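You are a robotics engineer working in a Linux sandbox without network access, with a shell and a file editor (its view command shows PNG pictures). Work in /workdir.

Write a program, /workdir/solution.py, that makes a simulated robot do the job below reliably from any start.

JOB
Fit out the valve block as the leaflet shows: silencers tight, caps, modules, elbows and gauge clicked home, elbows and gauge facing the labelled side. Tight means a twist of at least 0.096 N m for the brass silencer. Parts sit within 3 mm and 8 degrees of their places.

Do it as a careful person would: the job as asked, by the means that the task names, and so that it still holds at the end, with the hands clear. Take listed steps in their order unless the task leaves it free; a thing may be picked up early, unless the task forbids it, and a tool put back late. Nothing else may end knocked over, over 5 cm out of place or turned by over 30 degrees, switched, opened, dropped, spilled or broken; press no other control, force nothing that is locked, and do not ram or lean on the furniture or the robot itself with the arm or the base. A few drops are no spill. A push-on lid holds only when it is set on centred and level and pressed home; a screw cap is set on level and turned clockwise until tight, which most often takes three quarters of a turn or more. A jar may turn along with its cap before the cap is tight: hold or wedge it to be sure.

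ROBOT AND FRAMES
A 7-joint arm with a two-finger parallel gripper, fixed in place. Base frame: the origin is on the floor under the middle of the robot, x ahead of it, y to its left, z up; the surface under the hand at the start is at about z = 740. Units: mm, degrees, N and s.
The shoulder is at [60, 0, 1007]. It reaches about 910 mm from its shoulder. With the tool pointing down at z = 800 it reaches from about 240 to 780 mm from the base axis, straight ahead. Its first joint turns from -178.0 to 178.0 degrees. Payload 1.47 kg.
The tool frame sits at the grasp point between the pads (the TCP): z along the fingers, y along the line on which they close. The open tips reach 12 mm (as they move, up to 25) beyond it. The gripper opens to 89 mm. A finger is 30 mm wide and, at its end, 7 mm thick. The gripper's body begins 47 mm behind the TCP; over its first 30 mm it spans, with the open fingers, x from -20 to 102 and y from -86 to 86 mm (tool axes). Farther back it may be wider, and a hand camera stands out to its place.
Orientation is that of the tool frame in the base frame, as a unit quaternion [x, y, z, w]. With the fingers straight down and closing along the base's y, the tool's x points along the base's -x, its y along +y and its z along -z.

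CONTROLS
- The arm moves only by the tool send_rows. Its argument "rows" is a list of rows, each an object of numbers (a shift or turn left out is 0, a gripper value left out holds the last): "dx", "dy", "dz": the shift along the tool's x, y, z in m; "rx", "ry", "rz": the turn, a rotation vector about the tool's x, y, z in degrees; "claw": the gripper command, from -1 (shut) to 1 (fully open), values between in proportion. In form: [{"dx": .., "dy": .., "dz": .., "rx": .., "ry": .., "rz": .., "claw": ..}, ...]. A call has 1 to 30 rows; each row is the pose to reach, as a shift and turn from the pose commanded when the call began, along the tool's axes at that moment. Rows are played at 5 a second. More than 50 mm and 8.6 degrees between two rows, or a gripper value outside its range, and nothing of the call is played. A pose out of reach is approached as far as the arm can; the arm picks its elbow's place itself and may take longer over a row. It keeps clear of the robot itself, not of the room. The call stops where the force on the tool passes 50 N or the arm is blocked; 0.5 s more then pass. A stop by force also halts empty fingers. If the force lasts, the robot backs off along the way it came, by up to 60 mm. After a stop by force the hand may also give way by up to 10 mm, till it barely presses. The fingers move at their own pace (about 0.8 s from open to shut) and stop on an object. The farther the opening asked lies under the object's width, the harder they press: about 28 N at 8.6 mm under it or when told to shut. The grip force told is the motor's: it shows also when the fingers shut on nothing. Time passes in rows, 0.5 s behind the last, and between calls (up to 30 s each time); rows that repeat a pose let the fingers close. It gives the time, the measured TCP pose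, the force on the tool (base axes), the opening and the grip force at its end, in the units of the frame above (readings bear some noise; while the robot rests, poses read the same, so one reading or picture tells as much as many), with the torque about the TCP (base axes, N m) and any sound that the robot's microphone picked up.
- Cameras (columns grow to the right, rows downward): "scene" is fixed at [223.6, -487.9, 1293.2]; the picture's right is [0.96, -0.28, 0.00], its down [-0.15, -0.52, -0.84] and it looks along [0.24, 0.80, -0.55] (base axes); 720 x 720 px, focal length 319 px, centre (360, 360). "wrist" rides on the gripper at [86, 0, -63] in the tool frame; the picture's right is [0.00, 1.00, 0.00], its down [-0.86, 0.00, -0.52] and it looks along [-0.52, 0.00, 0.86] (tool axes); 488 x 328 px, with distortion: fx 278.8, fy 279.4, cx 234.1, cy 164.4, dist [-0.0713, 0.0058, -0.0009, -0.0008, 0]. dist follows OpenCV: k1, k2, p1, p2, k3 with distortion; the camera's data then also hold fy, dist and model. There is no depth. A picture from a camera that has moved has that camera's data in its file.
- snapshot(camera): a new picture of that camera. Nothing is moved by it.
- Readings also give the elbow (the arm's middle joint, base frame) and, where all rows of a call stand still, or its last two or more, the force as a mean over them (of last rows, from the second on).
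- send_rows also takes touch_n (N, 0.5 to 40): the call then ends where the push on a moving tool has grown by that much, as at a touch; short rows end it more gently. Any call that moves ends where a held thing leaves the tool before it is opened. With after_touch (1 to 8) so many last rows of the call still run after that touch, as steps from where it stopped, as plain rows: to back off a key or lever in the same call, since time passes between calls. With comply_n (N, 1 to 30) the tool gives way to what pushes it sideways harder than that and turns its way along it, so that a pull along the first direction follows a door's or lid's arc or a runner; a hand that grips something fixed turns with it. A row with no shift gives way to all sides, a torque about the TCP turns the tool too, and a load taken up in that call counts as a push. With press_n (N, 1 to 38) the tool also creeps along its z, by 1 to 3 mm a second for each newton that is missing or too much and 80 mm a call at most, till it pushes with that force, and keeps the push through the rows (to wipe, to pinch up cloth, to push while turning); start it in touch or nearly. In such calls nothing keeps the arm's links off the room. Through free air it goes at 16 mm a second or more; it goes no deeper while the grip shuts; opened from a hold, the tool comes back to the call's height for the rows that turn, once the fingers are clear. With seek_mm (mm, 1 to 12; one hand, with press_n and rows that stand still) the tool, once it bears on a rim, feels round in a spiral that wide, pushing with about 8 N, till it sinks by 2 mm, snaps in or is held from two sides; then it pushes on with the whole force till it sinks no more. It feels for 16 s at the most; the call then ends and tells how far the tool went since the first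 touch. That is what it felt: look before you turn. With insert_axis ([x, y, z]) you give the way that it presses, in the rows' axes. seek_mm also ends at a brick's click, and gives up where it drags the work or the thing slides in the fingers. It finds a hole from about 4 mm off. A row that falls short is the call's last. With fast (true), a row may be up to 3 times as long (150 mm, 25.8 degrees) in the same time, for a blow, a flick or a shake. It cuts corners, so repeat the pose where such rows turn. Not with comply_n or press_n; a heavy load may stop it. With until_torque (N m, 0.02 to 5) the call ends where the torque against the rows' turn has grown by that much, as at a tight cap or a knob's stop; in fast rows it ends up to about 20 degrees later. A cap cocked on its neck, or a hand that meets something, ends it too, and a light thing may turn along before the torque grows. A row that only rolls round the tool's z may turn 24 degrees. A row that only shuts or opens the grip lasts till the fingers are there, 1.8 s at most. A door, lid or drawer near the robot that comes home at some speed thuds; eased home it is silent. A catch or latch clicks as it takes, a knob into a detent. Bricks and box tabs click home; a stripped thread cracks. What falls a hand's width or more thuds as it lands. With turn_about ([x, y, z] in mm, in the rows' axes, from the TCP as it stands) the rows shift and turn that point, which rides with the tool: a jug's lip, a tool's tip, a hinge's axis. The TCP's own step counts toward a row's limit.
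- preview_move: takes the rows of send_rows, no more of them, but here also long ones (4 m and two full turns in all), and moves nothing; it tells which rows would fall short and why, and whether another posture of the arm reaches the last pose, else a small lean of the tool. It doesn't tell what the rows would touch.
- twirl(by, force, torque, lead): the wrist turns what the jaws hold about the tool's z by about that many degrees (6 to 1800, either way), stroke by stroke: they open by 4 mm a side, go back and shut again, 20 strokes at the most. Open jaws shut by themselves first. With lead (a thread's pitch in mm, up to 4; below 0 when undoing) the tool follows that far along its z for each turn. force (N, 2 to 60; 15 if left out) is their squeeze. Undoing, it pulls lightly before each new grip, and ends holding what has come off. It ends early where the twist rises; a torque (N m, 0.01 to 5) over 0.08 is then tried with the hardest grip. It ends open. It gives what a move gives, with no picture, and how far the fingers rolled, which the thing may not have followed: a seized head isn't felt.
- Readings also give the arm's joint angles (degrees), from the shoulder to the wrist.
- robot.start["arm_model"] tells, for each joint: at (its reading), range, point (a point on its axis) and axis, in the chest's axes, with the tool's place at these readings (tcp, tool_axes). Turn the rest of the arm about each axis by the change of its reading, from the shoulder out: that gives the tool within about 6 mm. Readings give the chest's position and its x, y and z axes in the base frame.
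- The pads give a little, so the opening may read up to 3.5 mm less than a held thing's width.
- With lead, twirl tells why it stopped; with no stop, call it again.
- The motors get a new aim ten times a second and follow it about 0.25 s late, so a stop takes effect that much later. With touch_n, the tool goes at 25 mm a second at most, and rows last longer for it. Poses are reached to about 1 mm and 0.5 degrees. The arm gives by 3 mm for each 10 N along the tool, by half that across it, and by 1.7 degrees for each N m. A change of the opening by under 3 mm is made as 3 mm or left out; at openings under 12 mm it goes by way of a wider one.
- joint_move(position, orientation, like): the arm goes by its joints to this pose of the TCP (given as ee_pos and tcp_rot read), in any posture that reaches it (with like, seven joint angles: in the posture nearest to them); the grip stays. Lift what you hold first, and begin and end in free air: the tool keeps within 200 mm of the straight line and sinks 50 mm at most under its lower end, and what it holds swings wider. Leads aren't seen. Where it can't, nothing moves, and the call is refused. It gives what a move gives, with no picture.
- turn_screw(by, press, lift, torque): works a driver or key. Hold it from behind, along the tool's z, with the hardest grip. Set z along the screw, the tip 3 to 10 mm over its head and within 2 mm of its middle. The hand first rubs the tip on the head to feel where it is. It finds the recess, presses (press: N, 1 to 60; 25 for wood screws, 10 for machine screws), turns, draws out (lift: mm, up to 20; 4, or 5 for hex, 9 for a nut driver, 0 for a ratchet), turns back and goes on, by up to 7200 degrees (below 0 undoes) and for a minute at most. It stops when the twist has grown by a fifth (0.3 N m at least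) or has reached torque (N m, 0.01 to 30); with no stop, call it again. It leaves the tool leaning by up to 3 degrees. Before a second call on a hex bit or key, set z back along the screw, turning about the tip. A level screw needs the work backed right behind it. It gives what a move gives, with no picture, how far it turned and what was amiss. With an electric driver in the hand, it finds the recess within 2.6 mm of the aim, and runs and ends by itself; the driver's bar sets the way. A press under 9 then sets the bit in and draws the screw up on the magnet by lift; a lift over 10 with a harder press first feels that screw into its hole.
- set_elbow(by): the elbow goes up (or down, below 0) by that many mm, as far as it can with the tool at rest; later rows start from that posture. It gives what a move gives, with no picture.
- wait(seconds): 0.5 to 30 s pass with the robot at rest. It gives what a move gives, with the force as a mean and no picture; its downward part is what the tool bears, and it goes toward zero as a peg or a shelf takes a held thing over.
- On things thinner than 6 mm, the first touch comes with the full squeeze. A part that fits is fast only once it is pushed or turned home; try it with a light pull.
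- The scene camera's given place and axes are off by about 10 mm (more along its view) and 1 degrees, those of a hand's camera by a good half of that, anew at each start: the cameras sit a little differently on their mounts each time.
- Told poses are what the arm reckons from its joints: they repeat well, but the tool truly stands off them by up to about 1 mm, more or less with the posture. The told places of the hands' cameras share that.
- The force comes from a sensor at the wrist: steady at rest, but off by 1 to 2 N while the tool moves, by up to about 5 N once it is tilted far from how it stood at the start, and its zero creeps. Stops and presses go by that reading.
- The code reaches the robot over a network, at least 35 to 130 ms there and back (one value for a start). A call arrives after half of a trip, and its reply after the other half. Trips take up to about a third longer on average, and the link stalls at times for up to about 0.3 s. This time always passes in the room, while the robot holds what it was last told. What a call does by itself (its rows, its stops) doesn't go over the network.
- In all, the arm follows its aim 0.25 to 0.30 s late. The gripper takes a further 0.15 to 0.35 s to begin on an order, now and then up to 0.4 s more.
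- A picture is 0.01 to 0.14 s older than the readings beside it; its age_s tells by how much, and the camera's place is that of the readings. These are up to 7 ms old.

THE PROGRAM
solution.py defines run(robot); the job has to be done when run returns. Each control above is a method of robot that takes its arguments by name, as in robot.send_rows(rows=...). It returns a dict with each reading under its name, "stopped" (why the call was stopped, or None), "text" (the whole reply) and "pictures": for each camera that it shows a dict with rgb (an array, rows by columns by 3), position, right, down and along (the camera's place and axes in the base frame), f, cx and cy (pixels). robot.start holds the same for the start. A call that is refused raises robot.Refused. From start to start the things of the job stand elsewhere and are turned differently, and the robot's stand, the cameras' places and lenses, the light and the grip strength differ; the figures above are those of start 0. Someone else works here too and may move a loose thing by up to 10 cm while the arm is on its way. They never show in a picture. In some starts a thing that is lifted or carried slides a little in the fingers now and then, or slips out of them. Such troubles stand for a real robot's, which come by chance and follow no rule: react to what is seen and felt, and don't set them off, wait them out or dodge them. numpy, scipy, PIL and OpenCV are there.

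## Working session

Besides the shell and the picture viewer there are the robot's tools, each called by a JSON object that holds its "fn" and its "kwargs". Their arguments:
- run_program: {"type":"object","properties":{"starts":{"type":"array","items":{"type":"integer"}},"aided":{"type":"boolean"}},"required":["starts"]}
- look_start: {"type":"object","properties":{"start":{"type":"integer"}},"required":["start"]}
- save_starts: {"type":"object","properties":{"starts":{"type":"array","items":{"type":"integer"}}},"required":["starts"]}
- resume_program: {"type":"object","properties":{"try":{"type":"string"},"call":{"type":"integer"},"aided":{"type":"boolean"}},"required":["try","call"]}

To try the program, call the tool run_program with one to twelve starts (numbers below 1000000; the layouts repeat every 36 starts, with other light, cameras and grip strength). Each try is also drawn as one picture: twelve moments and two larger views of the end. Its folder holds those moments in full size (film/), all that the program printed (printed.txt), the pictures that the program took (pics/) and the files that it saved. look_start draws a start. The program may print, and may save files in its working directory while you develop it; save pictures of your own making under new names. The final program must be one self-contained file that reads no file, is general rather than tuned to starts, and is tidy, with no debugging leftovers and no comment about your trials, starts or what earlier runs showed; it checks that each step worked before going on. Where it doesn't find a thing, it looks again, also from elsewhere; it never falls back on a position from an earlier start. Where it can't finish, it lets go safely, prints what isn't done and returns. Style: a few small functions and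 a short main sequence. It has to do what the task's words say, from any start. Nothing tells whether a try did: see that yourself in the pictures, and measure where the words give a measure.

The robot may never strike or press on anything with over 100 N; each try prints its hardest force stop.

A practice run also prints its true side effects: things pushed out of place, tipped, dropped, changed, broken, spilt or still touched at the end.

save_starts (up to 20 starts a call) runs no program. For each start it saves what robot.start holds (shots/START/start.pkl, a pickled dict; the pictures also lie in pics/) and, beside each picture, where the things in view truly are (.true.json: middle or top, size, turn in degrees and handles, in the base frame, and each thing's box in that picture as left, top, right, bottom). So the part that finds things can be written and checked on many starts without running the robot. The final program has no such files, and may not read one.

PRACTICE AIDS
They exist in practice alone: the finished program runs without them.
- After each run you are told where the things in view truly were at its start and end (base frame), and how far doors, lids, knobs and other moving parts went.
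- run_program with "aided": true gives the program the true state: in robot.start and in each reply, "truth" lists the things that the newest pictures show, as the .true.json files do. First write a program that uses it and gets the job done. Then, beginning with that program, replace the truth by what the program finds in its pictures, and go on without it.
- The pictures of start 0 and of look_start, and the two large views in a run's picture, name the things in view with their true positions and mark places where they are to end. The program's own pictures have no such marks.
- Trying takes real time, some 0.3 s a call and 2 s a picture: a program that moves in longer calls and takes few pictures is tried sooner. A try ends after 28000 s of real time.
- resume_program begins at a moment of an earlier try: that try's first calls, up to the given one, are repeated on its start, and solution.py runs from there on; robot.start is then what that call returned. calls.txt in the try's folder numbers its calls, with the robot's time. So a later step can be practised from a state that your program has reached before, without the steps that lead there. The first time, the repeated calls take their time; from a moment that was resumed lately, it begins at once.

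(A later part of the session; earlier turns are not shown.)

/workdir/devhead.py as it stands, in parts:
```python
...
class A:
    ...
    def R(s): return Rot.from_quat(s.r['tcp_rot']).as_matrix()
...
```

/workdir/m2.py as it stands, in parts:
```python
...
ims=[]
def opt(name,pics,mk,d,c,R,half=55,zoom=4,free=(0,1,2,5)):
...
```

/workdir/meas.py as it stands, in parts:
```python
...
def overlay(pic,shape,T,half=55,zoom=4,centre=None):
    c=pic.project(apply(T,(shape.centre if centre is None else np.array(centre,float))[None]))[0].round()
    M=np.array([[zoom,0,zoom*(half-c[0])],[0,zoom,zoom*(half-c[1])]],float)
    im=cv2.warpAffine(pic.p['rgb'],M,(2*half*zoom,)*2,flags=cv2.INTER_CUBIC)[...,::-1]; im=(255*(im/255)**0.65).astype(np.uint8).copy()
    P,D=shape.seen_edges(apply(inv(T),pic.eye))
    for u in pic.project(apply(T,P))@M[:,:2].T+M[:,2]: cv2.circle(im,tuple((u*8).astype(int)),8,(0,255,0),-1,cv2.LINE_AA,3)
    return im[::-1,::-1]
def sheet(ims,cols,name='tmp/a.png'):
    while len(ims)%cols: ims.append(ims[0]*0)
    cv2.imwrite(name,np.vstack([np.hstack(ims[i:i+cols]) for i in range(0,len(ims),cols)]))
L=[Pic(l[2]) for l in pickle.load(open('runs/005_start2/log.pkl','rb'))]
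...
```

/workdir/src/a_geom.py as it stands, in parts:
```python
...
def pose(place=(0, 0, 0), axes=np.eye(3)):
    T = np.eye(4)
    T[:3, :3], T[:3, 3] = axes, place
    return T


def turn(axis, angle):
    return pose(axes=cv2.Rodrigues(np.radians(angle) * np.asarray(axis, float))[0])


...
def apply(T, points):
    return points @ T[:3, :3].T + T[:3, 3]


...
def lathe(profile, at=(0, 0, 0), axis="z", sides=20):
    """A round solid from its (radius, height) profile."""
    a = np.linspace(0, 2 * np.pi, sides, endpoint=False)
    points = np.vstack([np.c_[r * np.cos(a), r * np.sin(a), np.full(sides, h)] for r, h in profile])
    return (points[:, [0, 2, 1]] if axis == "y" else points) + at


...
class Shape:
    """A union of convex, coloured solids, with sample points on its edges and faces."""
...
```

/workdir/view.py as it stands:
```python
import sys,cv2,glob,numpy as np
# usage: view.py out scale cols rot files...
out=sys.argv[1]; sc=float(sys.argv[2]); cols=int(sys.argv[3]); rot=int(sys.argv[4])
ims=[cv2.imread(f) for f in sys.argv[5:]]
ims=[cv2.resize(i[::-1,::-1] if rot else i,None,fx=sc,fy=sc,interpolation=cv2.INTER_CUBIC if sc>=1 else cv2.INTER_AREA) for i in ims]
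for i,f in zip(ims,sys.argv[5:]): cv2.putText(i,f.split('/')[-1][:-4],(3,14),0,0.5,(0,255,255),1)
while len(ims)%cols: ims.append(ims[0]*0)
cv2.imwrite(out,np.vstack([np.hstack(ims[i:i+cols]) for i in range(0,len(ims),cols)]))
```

View /workdir/tmp/a.png

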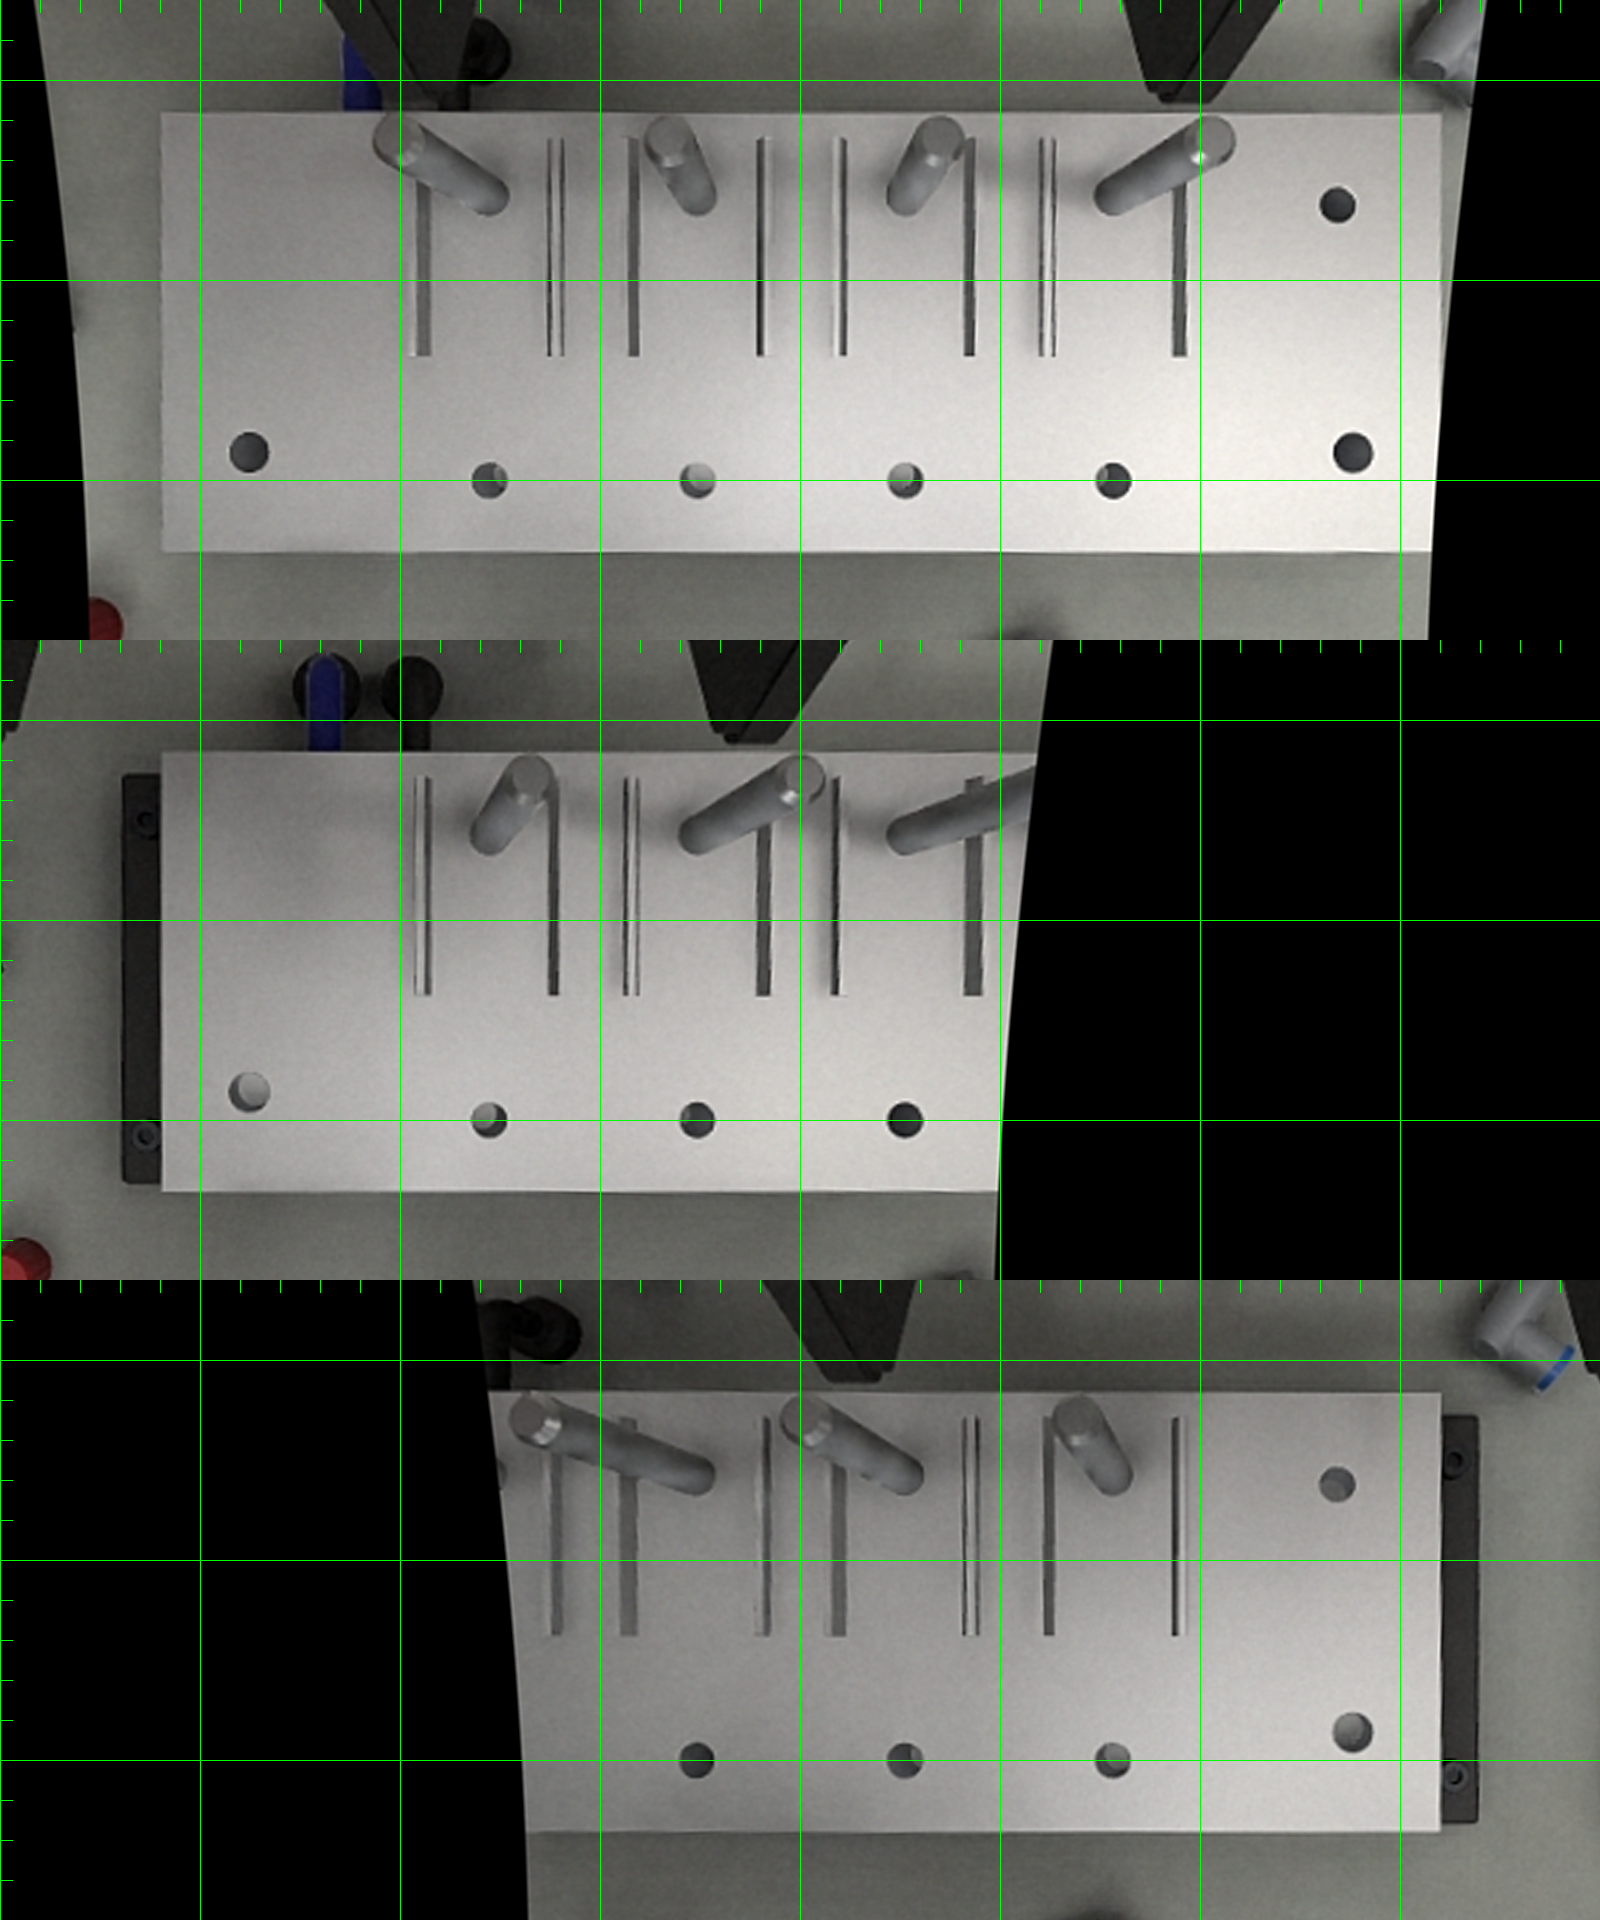

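```bash
cd /workdir && sed -n '1,/^opt(.sil/p' m2.py | head -n -1 > optlib.py && cat > m3.py <<'E'
exec(open('optlib.py').read())
B=pose((402.75+37,-150.4,775))@turn(Z,-90)
U=(-78,-26,26,78)
def mk(sy,sr,sh,ch,ro,rw,rh,r0,r1):
    return Shape(('',box(-160,160,-55,55,-12,0)),*[('',lathe([(sr,0),(sr,sh-ch),(sr-ch,sh)],at=(u,sy,0))) for u in U],*[('',box(u+s*ro-rw,u+s*ro+rw,r0,r1,0,rh)) for u in U for s in (-1,1)],
      *[('',rod(r,0,.1,at=(u,v,0))) for u,v,r in [(u,-37,4.6) for u in U]+[(-138,-30,5.2),(138,-30,5.2),(134,32,4.6)]],spacing=3)
d=dict(sy=34,sr=5,sh=45,ch=1.2,ro=16.5,rw=1,rh=3,r0=-6,r1=48)
sh=mk(**d)
opt('blk',L[0:8],mk,d,apply(B,sh.centre),turn(Z,-90),160,2)
ims[:]=[cv2.resize(overlay(p,sh,B,170,2,centre=(0,20,0)),(600,600)) for p in L[2:6]]
sheet(ims,2)
E
time python m3.py
```

```text
[ 439.81 -150.41  775.  ] -90.02342478563747 0.5854259352461558Traceback (most recent call last):
  File "/workdir/m3.py", line 9, in <module>
    opt('blk',L[0:8],mk,d,apply(B,sh.centre),turn(Z,-90),160,2)
    ~~~^^^^^^^^^^^^^^^^^^^^^^^^^^^^^^^^^^^^^^^^^^^^^^^^^^^^^^^^
  File "<string>", line 18, in opt
  File "/workdir/m3.py", line 5, in mk
    return Shape(('',box(-160,160,-55,55,-12,0)),*[('',lathe([(sr,0),(sr,sh-ch),(sr-ch,sh)],at=(u,sy,0))) for u in U],*[('',box(u+s*ro-rw,u+s*ro+rw,r0,r1,0,rh)) for u in U for s in (-1,1)],
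      *[('',rod(r,0,.1,at=(u,v,0))) for u,v,r in [(u,-37,4.6) for u in U]+[(-138,-30,5.2),(138,-30,5.2),(134,32,4.6)]],spacing=3)
  File "<string>", line 74, in __init__
  File "scipy/spatial/_qhull.pyx", line 2492, in scipy.spatial._qhull.ConvexHull.__init__
  File "scipy/spatial/_qhull.pyx", line 356, in scipy.spatial._qhull._Qhull.__init__
scipy.spatial._qhull.QhullError: QH6154 Qhull precision error: Initial simplex is flat (facet 2 is coplanar with the interior point)

While executing:  | qhull i Qt
Options selected for Qhull 2020.2.r 2020/08/31:
  run-id 1575073602  incidence  Qtriangulate  _pre-merge  _zero-centrum
  _max-width 0.4  Error-roundoff 9e-14  _one-merge 6.3e-13
  _near-inside 3.1e-12  Visible-distance 1.8e-13  U-max-coplanar 1.8e-13
  Width-outside 3.6e-13  _wide-facet 1.1e-12  _maxoutside 7.2e-13

The input to qhull appears to be less than 3 dimensional, or a
computation has overflowed.

Qhull could not construct a clearly convex simplex from points:
- p1(v4):   -96  -5.6  -0.2
- p2(v3):   -96  -5.6     0
- p0(v2):   -96  -5.6     0
- p4(v1):   -96  -5.6     0

The center point is coplanar with a facet, or a vertex is coplanar
with a neighboring facet.  The maximum round off error for
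computing distances is 9e-14.  The center point, facets and distances
to the center point are as follows:

center point    -95.6     -5.6    -0.05

facet p2 p0 p4 distance= -0.05
facet p1 p0 p4 distance= -8.9e-15
facet p1 p2 p4 distance= -9.5e-15
facet p1 p2 p0 distance= -0.1

These points either have a maximum or minimum x-coordinate, or
they maximize the determinant for k coordinates.  Trial points
are first selected from points that maximize a coordinate.

The min and max coordinates for each dimension are:
  0:     -95.9  -2.225e-308  difference= 95.9
  1:      -5.6  -2.225e-308  difference=  5.6
  2:      -0.2         0  difference=  0.2

If the input should be full dimensional, you have several options that
may determine an initial simplex:
  - use 'QJ'  to joggle the input and make it full dimensional
  - use 'QbB' to scale the points to the unit cube
  - use 'QR0' to randomly rotate the input for different maximum points
  - use 'Qs'  to search all points for the initial simplex
  - use 'En'  to specify a maximum roundoff error less than 9e-14.
  - trace execution with 'T3' to see the determinant for each point.

If the input is lower dimensional:
  - use 'QJ' to joggle the input and make it full dimensional
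  - use 'Qbk:0Bk:0' to delete coordinate k from the input.  You should
    pick the coordinate with the least range.  The hull will have the
    correct topology.
  - determine the flat containing the points, rotate the points
    into a coordinate plane, and delete the other coordinates.
  - add one or more points to make the input full dimensional.


real	0m11.354s
user	0m20.290s
sys	0m2.140s
```

View /workdir/tmp/a.png

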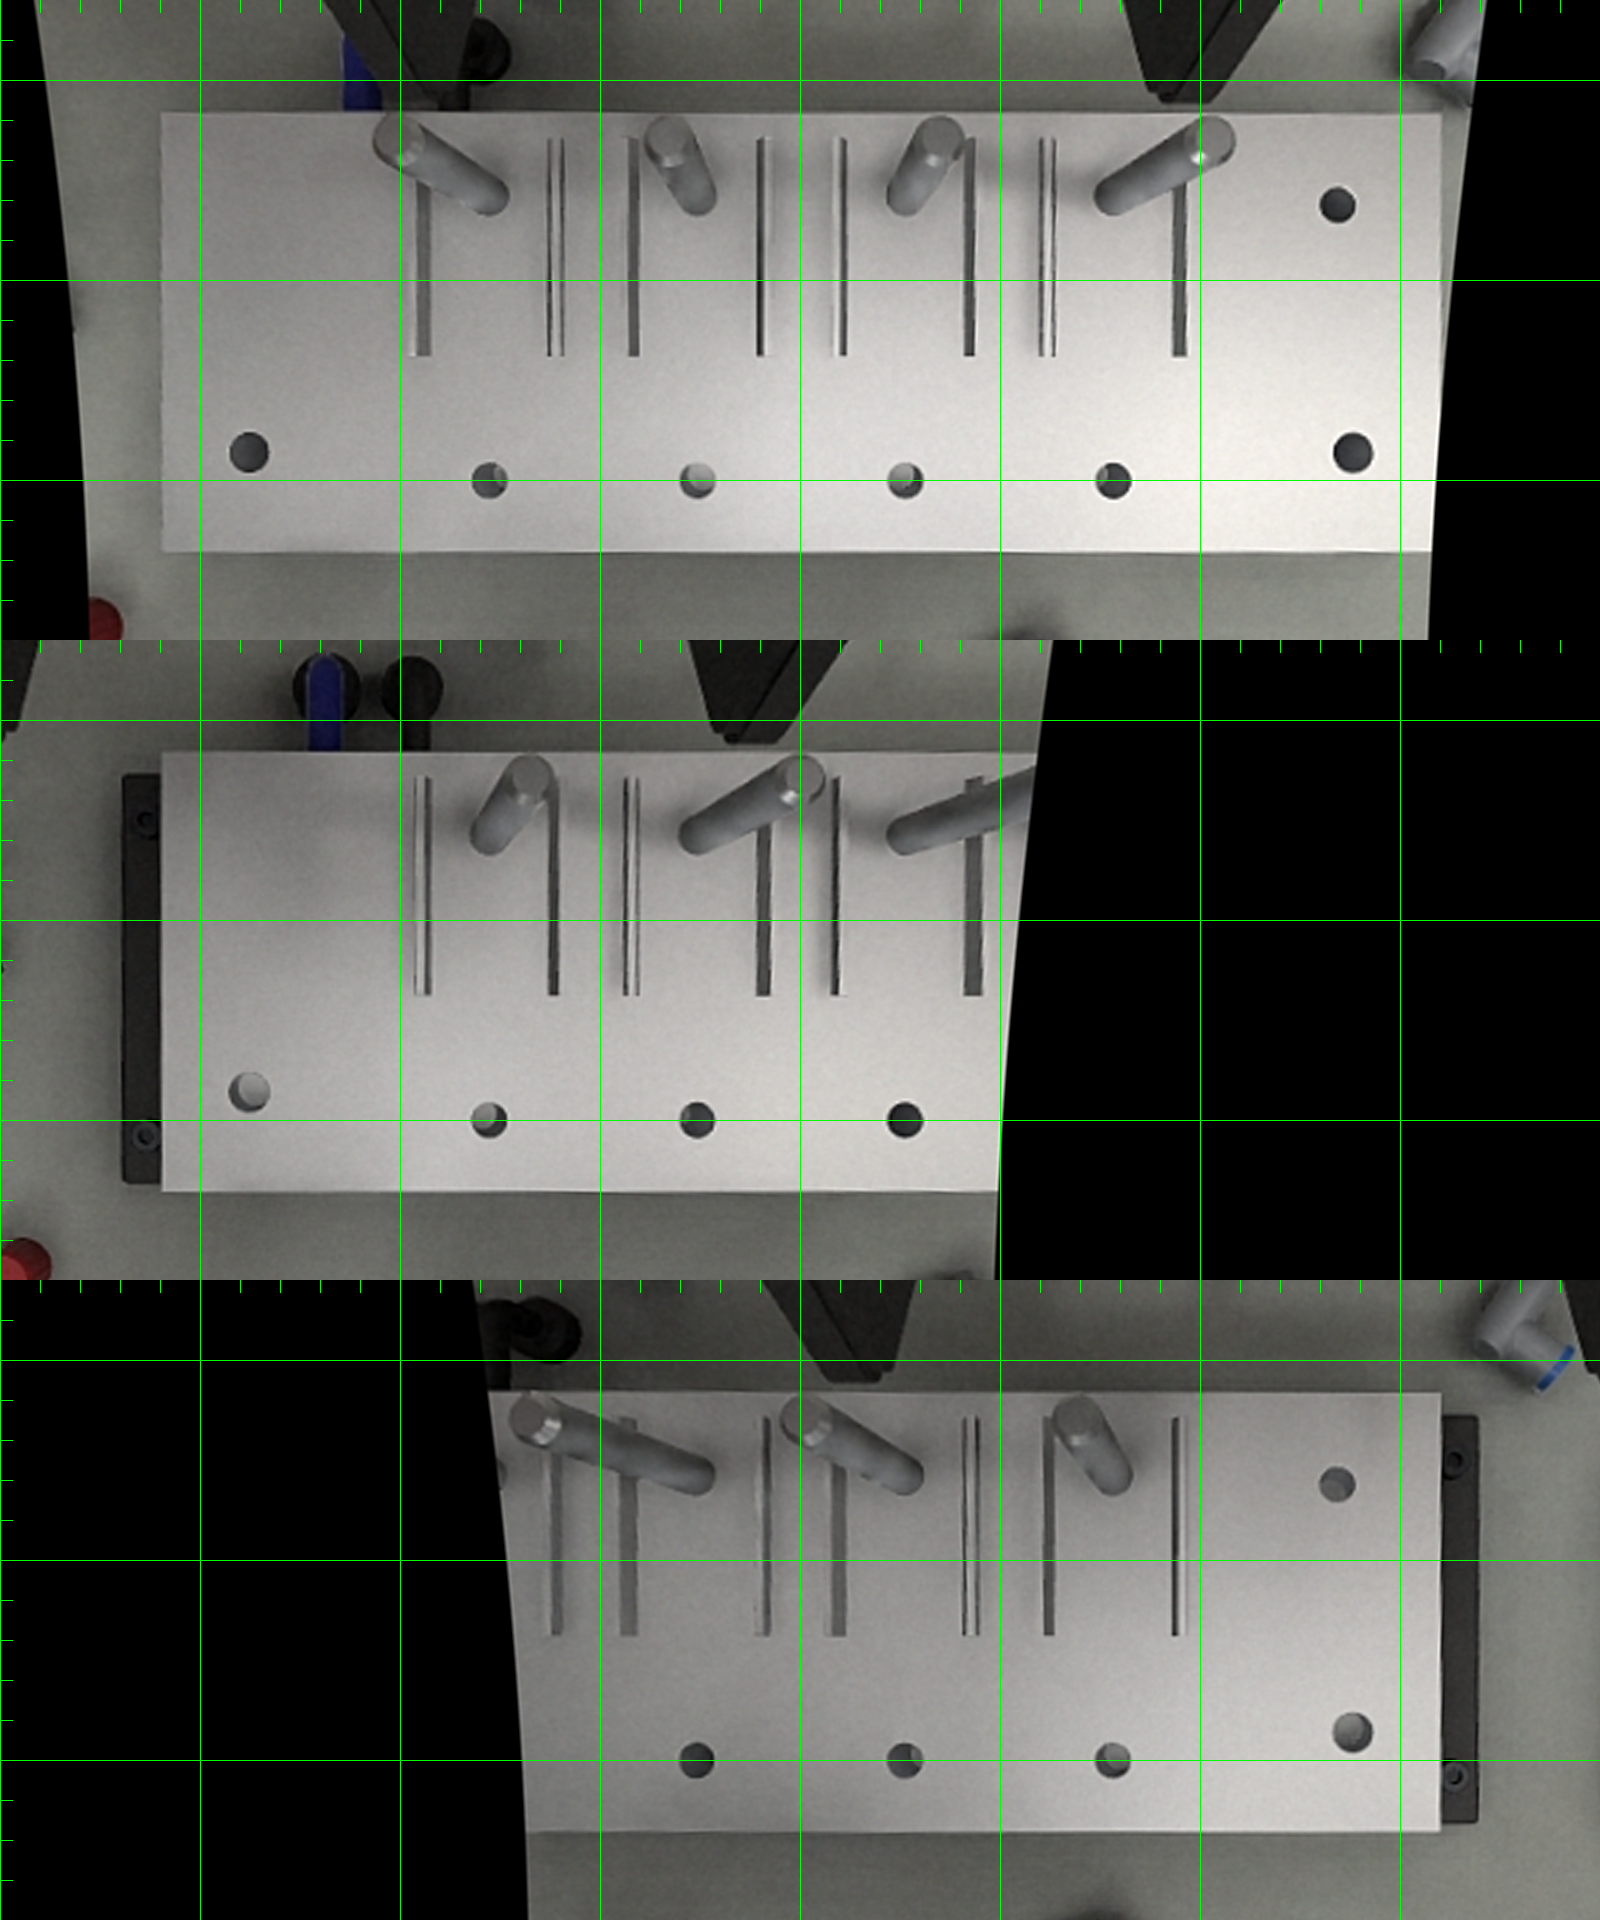

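```bash
cd /workdir && export OMP_NUM_THREADS=1 OPENBLAS_NUM_THREADS=1 && sed -i 's/def mk(sy,sr,sh,ch,ro,rw,rh,r0,r1)/def mk(sy,sr,sh,ch,ro=16.5,rw=1.25,rh=3,r0=-6,r1=48)/; s/^d=dict.*/d=dict(sy=34,sr=5,sh=45,ch=1.2)/' m3.py && time python m3.py 2>&1 | tail -5
```

```text
cv2.error: OpenCV(4.12.0) :-1: error: (-5:Bad argument) in function 'circle'
> Overload resolution failed:
>  - Can't parse 'center'. Sequence item with index 1 has a wrong type
>  - Can't parse 'center'. Sequence item with index 1 has a wrong type

real	0m9.458s
user	0m6.896s
sys	0m2.582s
```

```bash
cd /workdir && export OMP_NUM_THREADS=1 OPENBLAS_NUM_THREADS=1 && sed -i 's/for u in pic.project(apply(T,P))@M\[:,:2\].T+M\[:,2\]:/for u in np.clip(pic.project(apply(T,P))@M[:,:2].T+M[:,2],-9999,9999):/' meas.py && time python m3.py 2>&1 | tail -5
```

```text
[ 439.81 -150.38  775.  ] -90.0216613935577 0.5335086673112592
blk {'sy': 34, 'sr': 5, 'sh': 44.7, 'ch': 1.2} [ 439.81 -150.38  791.  ] 1.3945321046706354
real	0m9.962s
user	0m7.240s
sys	0m2.757s
```

View /workdir/tmp/a.png

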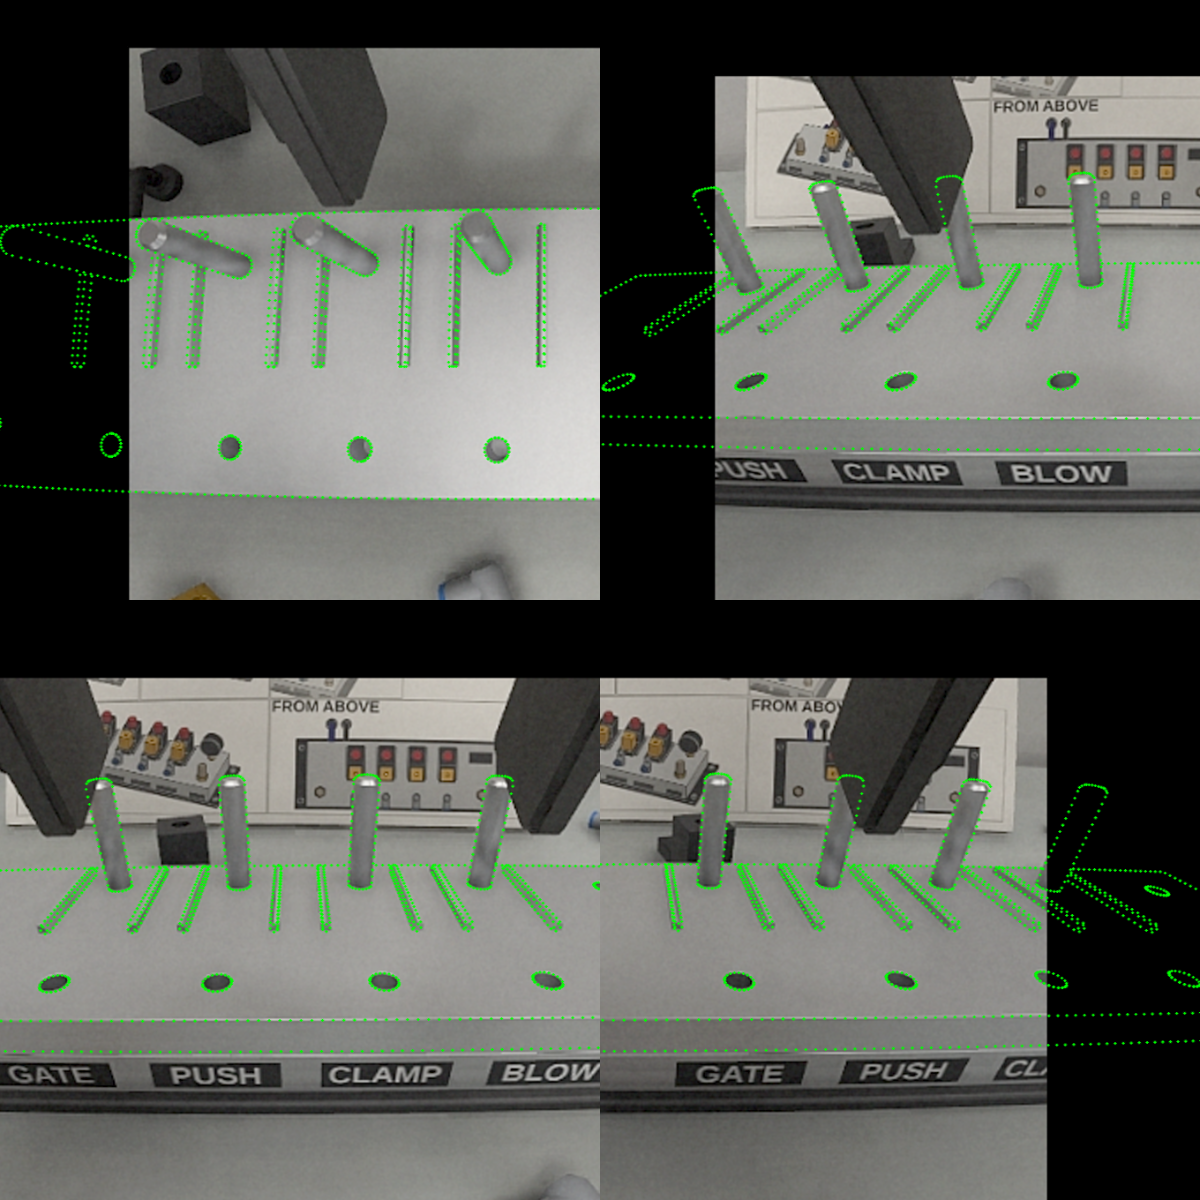

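```bash
cd /workdir && ls shots/0 shots/0/pics && python view.py tmp/a.png 0.8 4 1 $(for i in $(seq 0 19); do ls shots/$i/pics/*wrist.png; done) && cat shots/2/pics/*scene.true.json | head -c 1500
```

```text
shots/0:
pics
start.pkl

shots/0/pics:
000_scene.json
000_scene.png
000_scene.true.json
000_wrist.json
000_wrist.png
000_wrist.true.json
{"time_s": 0.0, "things": [{"name": "valve coil", "centre": [462.0, 92.0, 757.0], "size": [28.0, 60.0, 34.0], "yaw": -61.0, "tilt": 0, "foot_top_z": [740.0, 774.0], "box": [261, 324, 275, 345]}, {"name": "valve coil", "centre": [576.0, -77.0, 757.0], "size": [28.0, 60.0, 34.0], "yaw": 104.0, "tilt": 0, "foot_top_z": [740.0, 774.0], "box": [325, 326, 341, 343]}, {"name": "valve coil", "centre": [588.0, 322.0, 757.0], "size": [28.0, 60.0, 34.0], "yaw": 101.0, "tilt": 0, "foot_top_z": [740.0, 774.0], "box": [232, 283, 251, 298]}, {"name": "valve coil", "centre": [380.0, 365.0, 757.0], "size": [28.0, 60.0, 34.0], "yaw": -146.0, "tilt": 0, "foot_top_z": [740.0, 774.0], "box": [176, 311, 198, 325]}, {"name": "brass silencer", "centre": [257.0, -277.0, 749.0], "size": [21.0, 18.0, 38.0], "yaw": -178.0, "tilt": 93, "foot_top_z": [739.0, 759.0], "box": [319, 443, 335, 455]}, {"name": "brass silencer", "centre": [291.0, -387.0, 749.0], "size": [21.0, 18.0, 38.0], "yaw": 126.0, "tilt": 93, "foot_top_z": [739.0, 759.0], "box": [371, 451, 379, 469]}, {"name": "coil cap", "centre": [455.0, 272.0, 747.0], "size": [18.0, 18.0, 14.0], "yaw": 59.0, "tilt": 0, "foot_top_z": [740.0, 754.0], "box": [221, 314, 228, 321]}, {"name": "coil cap", "centre": [359.0, 119.0, 747.0], "size": [18.0, 18.0, 14.0], "yaw": -9.0, "tilt": 0, "foot_top_z": [740.0, 754.0], "box": [234, 351, 241, 359]}, {"name": "coil cap", "centre": [314.0, -29.0, 747.0], "size": [18.0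, 18.0, 14.0], "yaw": 26.0, "tilt": 0, "foot_to
```

View /workdir/tmp/a.png

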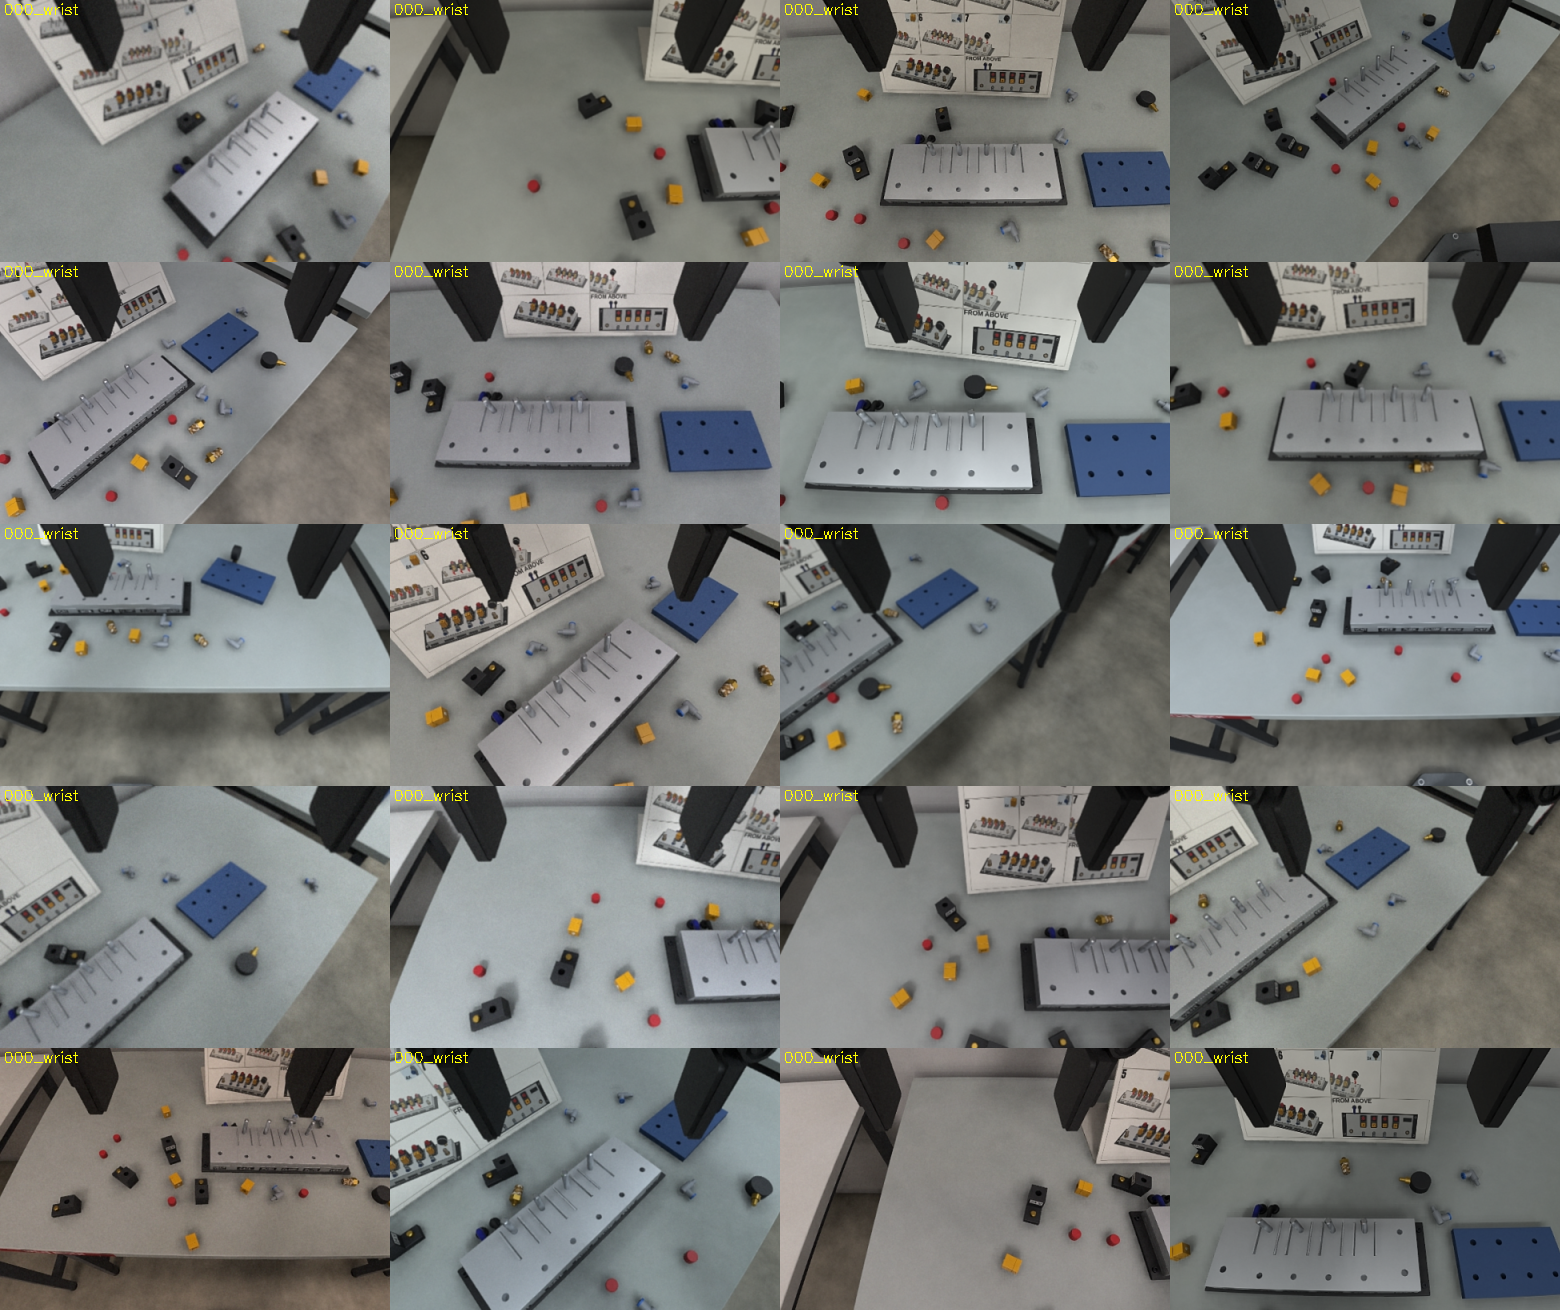

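```bash
cd /workdir && cat > t0.py <<'E'
import json,pickle,numpy as np
from scipy.spatial.transform import Rotation as R
for s in range(20):
    d=pickle.load(open(f'shots/{s}/start.pkl','rb'))
    th={}
    for c in ('scene','wrist'):
        for t in json.load(open(f'shots/{s}/pics/000_{c}.true.json'))['things']: th[(t['name'],tuple(t['centre']))]=t
    print(s,len(th),np.round(d['ee_pos']),R.from_quat(d['tcp_rot']).as_euler('ZYX',degrees=True).round(),np.round(d['pictures']['scene']['position']),[(t['name'][:4],t['centre'],t['yaw'],t['tilt']) for t in th.values() if t['name'] in('leaflet','fitting board')])
print([t for t in th.values() if t['name'] in('leaflet','fitting board','pressure gauge')])
E
python t0.py
```

```text
0 16 [ 352.  401. 1102.] [180.   0. 180.] [ 224. -488. 1293.] []
1 16 [ 441.  301. 1028.] [180.   0. 180.] [ 404. -641. 1443.] []
2 16 [ 378. -170. 1117.] [180.   0. 180.] [  58. -495. 1449.] []
3 16 [ 194.  437. 1118.] [-180.    0.  180.] [ 402. -636. 1289.] []
4 16 [ 343.  193. 1110.] [180.   0. 180.] [ 222.  643. 1442.] []
5 16 [ 432.  152. 1070.] [180.   0. 180.] [ 401.  644. 1441.] []
6 16 [ 434. -305. 1021.] [180.   0. 180.] [ 226. -494. 1283.] []
7 16 [ 420.  -87. 1041.] [-180.    0.  180.] [ 402.  639. 1292.] []
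8 16 [ 301. -303. 1102.] [-180.    0.  180.] [ 403.  490. 1284.] []
9 16 [ 462.  268. 1022.] [180.   0. 180.] [ 400. -638. 1286.] [('leaf', [735.0, 463.0, 873.0], -51.0, 0)]
10 16 [ 377.    6. 1076.] [ 180.    0. -180.] [ 224.  495. 1448.] []
11 16 [ 252.  302. 1099.] [-180.    0.  180.] [ 400.  494. 1448.] []
12 16 [ 390.  191. 1098.] [180.   0. 180.] [ 221.  643. 1448.] []
13 16 [ 458.  212. 1051.] [180.   0. 180.] [  60. -494. 1292.] []
14 16 [ 467.   40. 1057.] [180.   0. 180.] [  60. -495. 1292.] []
15 16 [ 391.   25. 1052.] [180.   0. 180.] [ 224.  496. 1447.] []
16 16 [ 339.  127. 1120.] [180.   0. 180.] [ 404.  641. 1444.] []
17 16 [ 336.  345. 1022.] [-180.    0. -180.] [ 398.  645. 1281.] []
18 16 [ 437.  307. 1045.] [180.   0. 180.] [  58. -494. 1450.] []
19 16 [ 440. -143. 1068.] [180.   0. 180.] [ 222.  491. 1450.] []
[]
```

```bash
cd /workdir && cat > t1.py <<'E'
import json,pickle,numpy as np,cv2
np.set_printoptions(precision=2,suppress=True,linewidth=200)
L=pickle.load(open('runs/005_start2/log.pkl','rb'))
for n,r,p in L[::2]: print(n,np.median(p['rgb'].reshape(-1,3),0),np.median(p['rgb'][300:,100:130].reshape(-1,3),0),end=' | ')
print()
tiles={}
for s in range(20):
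    d=pickle.load(open(f'shots/{s}/start.pkl','rb'));rgb=d['pictures']['wrist']['rgb']
    w=np.median(rgb[:250].reshape(-1,3),0); print(s,w,end=' ')
    for t in json.load(open(f'shots/{s}/pics/000_wrist.true.json'))['things']:
        b=t['box'];c=((b[0]+b[2])/2,(b[1]+b[3])/2)
        if min(c)<15 or c[0]>470 or c[1]>310: continue
        im=cv2.getRectSubPix(rgb,(50,50),c)/w*140
        tiles.setdefault(t['name'],[]).append(cv2.resize(np.clip(im,0,255).astype(np.uint8),None,fx=2,fy=2,interpolation=cv2.INTER_CUBIC)[...,::-1])
rows=[]
for k,n in (('air elbow',2),('brass silencer',1),('indicator module',1),('valve coil',1),('pressure gauge',1),('coil cap',1)):
    v=tiles[k]; v=v[::max(1,len(v)//(16*n))]; v=(v+[v[0]*0]*32)[:16*n]
    rows+=[np.hstack(v[i*16:i*16+16]) for i in range(n)]
cv2.imwrite('tmp/a.png',np.vstack(rows))
E
python t1.py
```

```text
block [106. 105. 100.] [26. 26. 24.] | block [112. 112. 108.] [29. 29. 27.] | block [104. 103.  99.] [31.  30.5 28. ] | block [118. 118. 112.] [29. 28. 26.] | plate [100. 101. 103.] [29.  29.  27.5] | plate [112. 113. 106.] [31. 30. 29.] | sil [107. 107. 100.] [24. 25. 24.] | elbow [109. 108. 103.] [23.5 23.  21. ] | elbow [112. 112. 106.] [30. 30. 28.] | module [91. 91. 86.] [20.  19.  17.5] | coil [121. 122. 116.] [28. 28. 26.] | coil [122. 123. 116.] [31. 29. 27.] | module [115. 115. 109.] [29.5 28.  25. ] | 
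0 [137. 140. 138.] Traceback (most recent call last):
  File "/workdir/t1.py", line 11, in <module>
    b=t['box'];c=((b[0]+b[2])/2,(b[1]+b[3])/2)
      ~^^^^^^^
KeyError: 'box'
```

View /workdir/tmp/a.png

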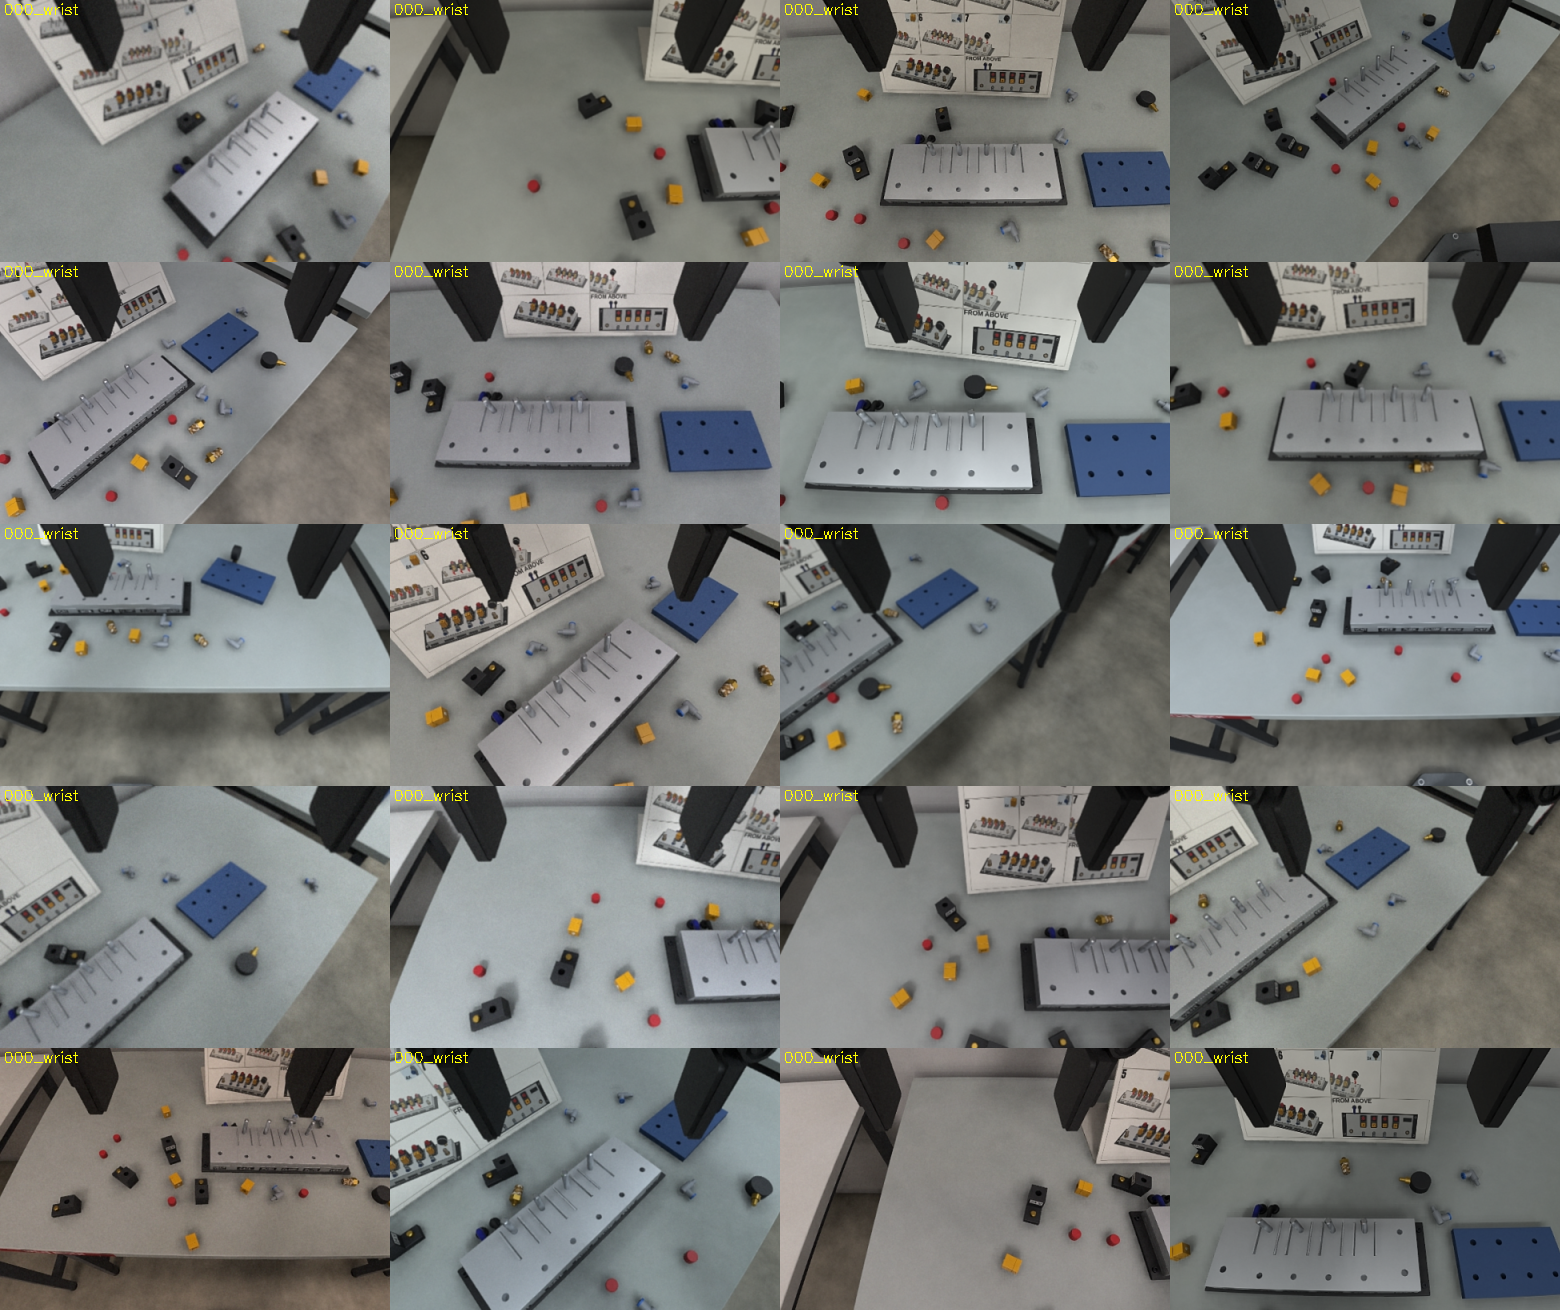

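```bash
cd /workdir && rm tmp/a.png; sed -i "s/        b=t\['box'\];/        if 'box' not in t: continue\n        b=t['box'];/" t1.py && python t1.py | tail -1
```

```text
0 [137. 140. 138.] 1 [126. 127. 119.] 2 [127. 128. 121.] 3 [104. 105. 100.] 4 [134. 133. 133.] 5 [132. 134. 135.] 6 [139. 147. 144.] 7 [127. 131. 127.] 8 [138. 141. 135.] 9 [141. 140. 136.] 10 [109. 110. 104.] 11 [140. 147. 151.] 12 [134. 140. 140.] 13 [162. 169. 171.] 14 [130. 131. 130.] 15 [125. 124. 117.] 16 [128. 118. 109.] 17 [122. 134. 135.] 18 [136. 134. 129.] 19 [104. 108. 105.] Traceback (most recent call last):
  File "/workdir/t1.py", line 18, in <module>
    v=tiles[k]; v=v[::max(1,len(v)//(16*n))]; v=(v+[v[0]*0]*32)[:16*n]
      ~~~~~^^^
KeyError: 'pressure gauge'
```

View /workdir/tmp/a.png

```text
The path /workdir/tmp/a.png does not exist. Please provide a valid path.
```

```bash
cd /workdir && sed -i "s/,('pressure gauge',1)//" t1.py && python t1.py | tail -1 >/dev/null
```

```text
(no output)
```

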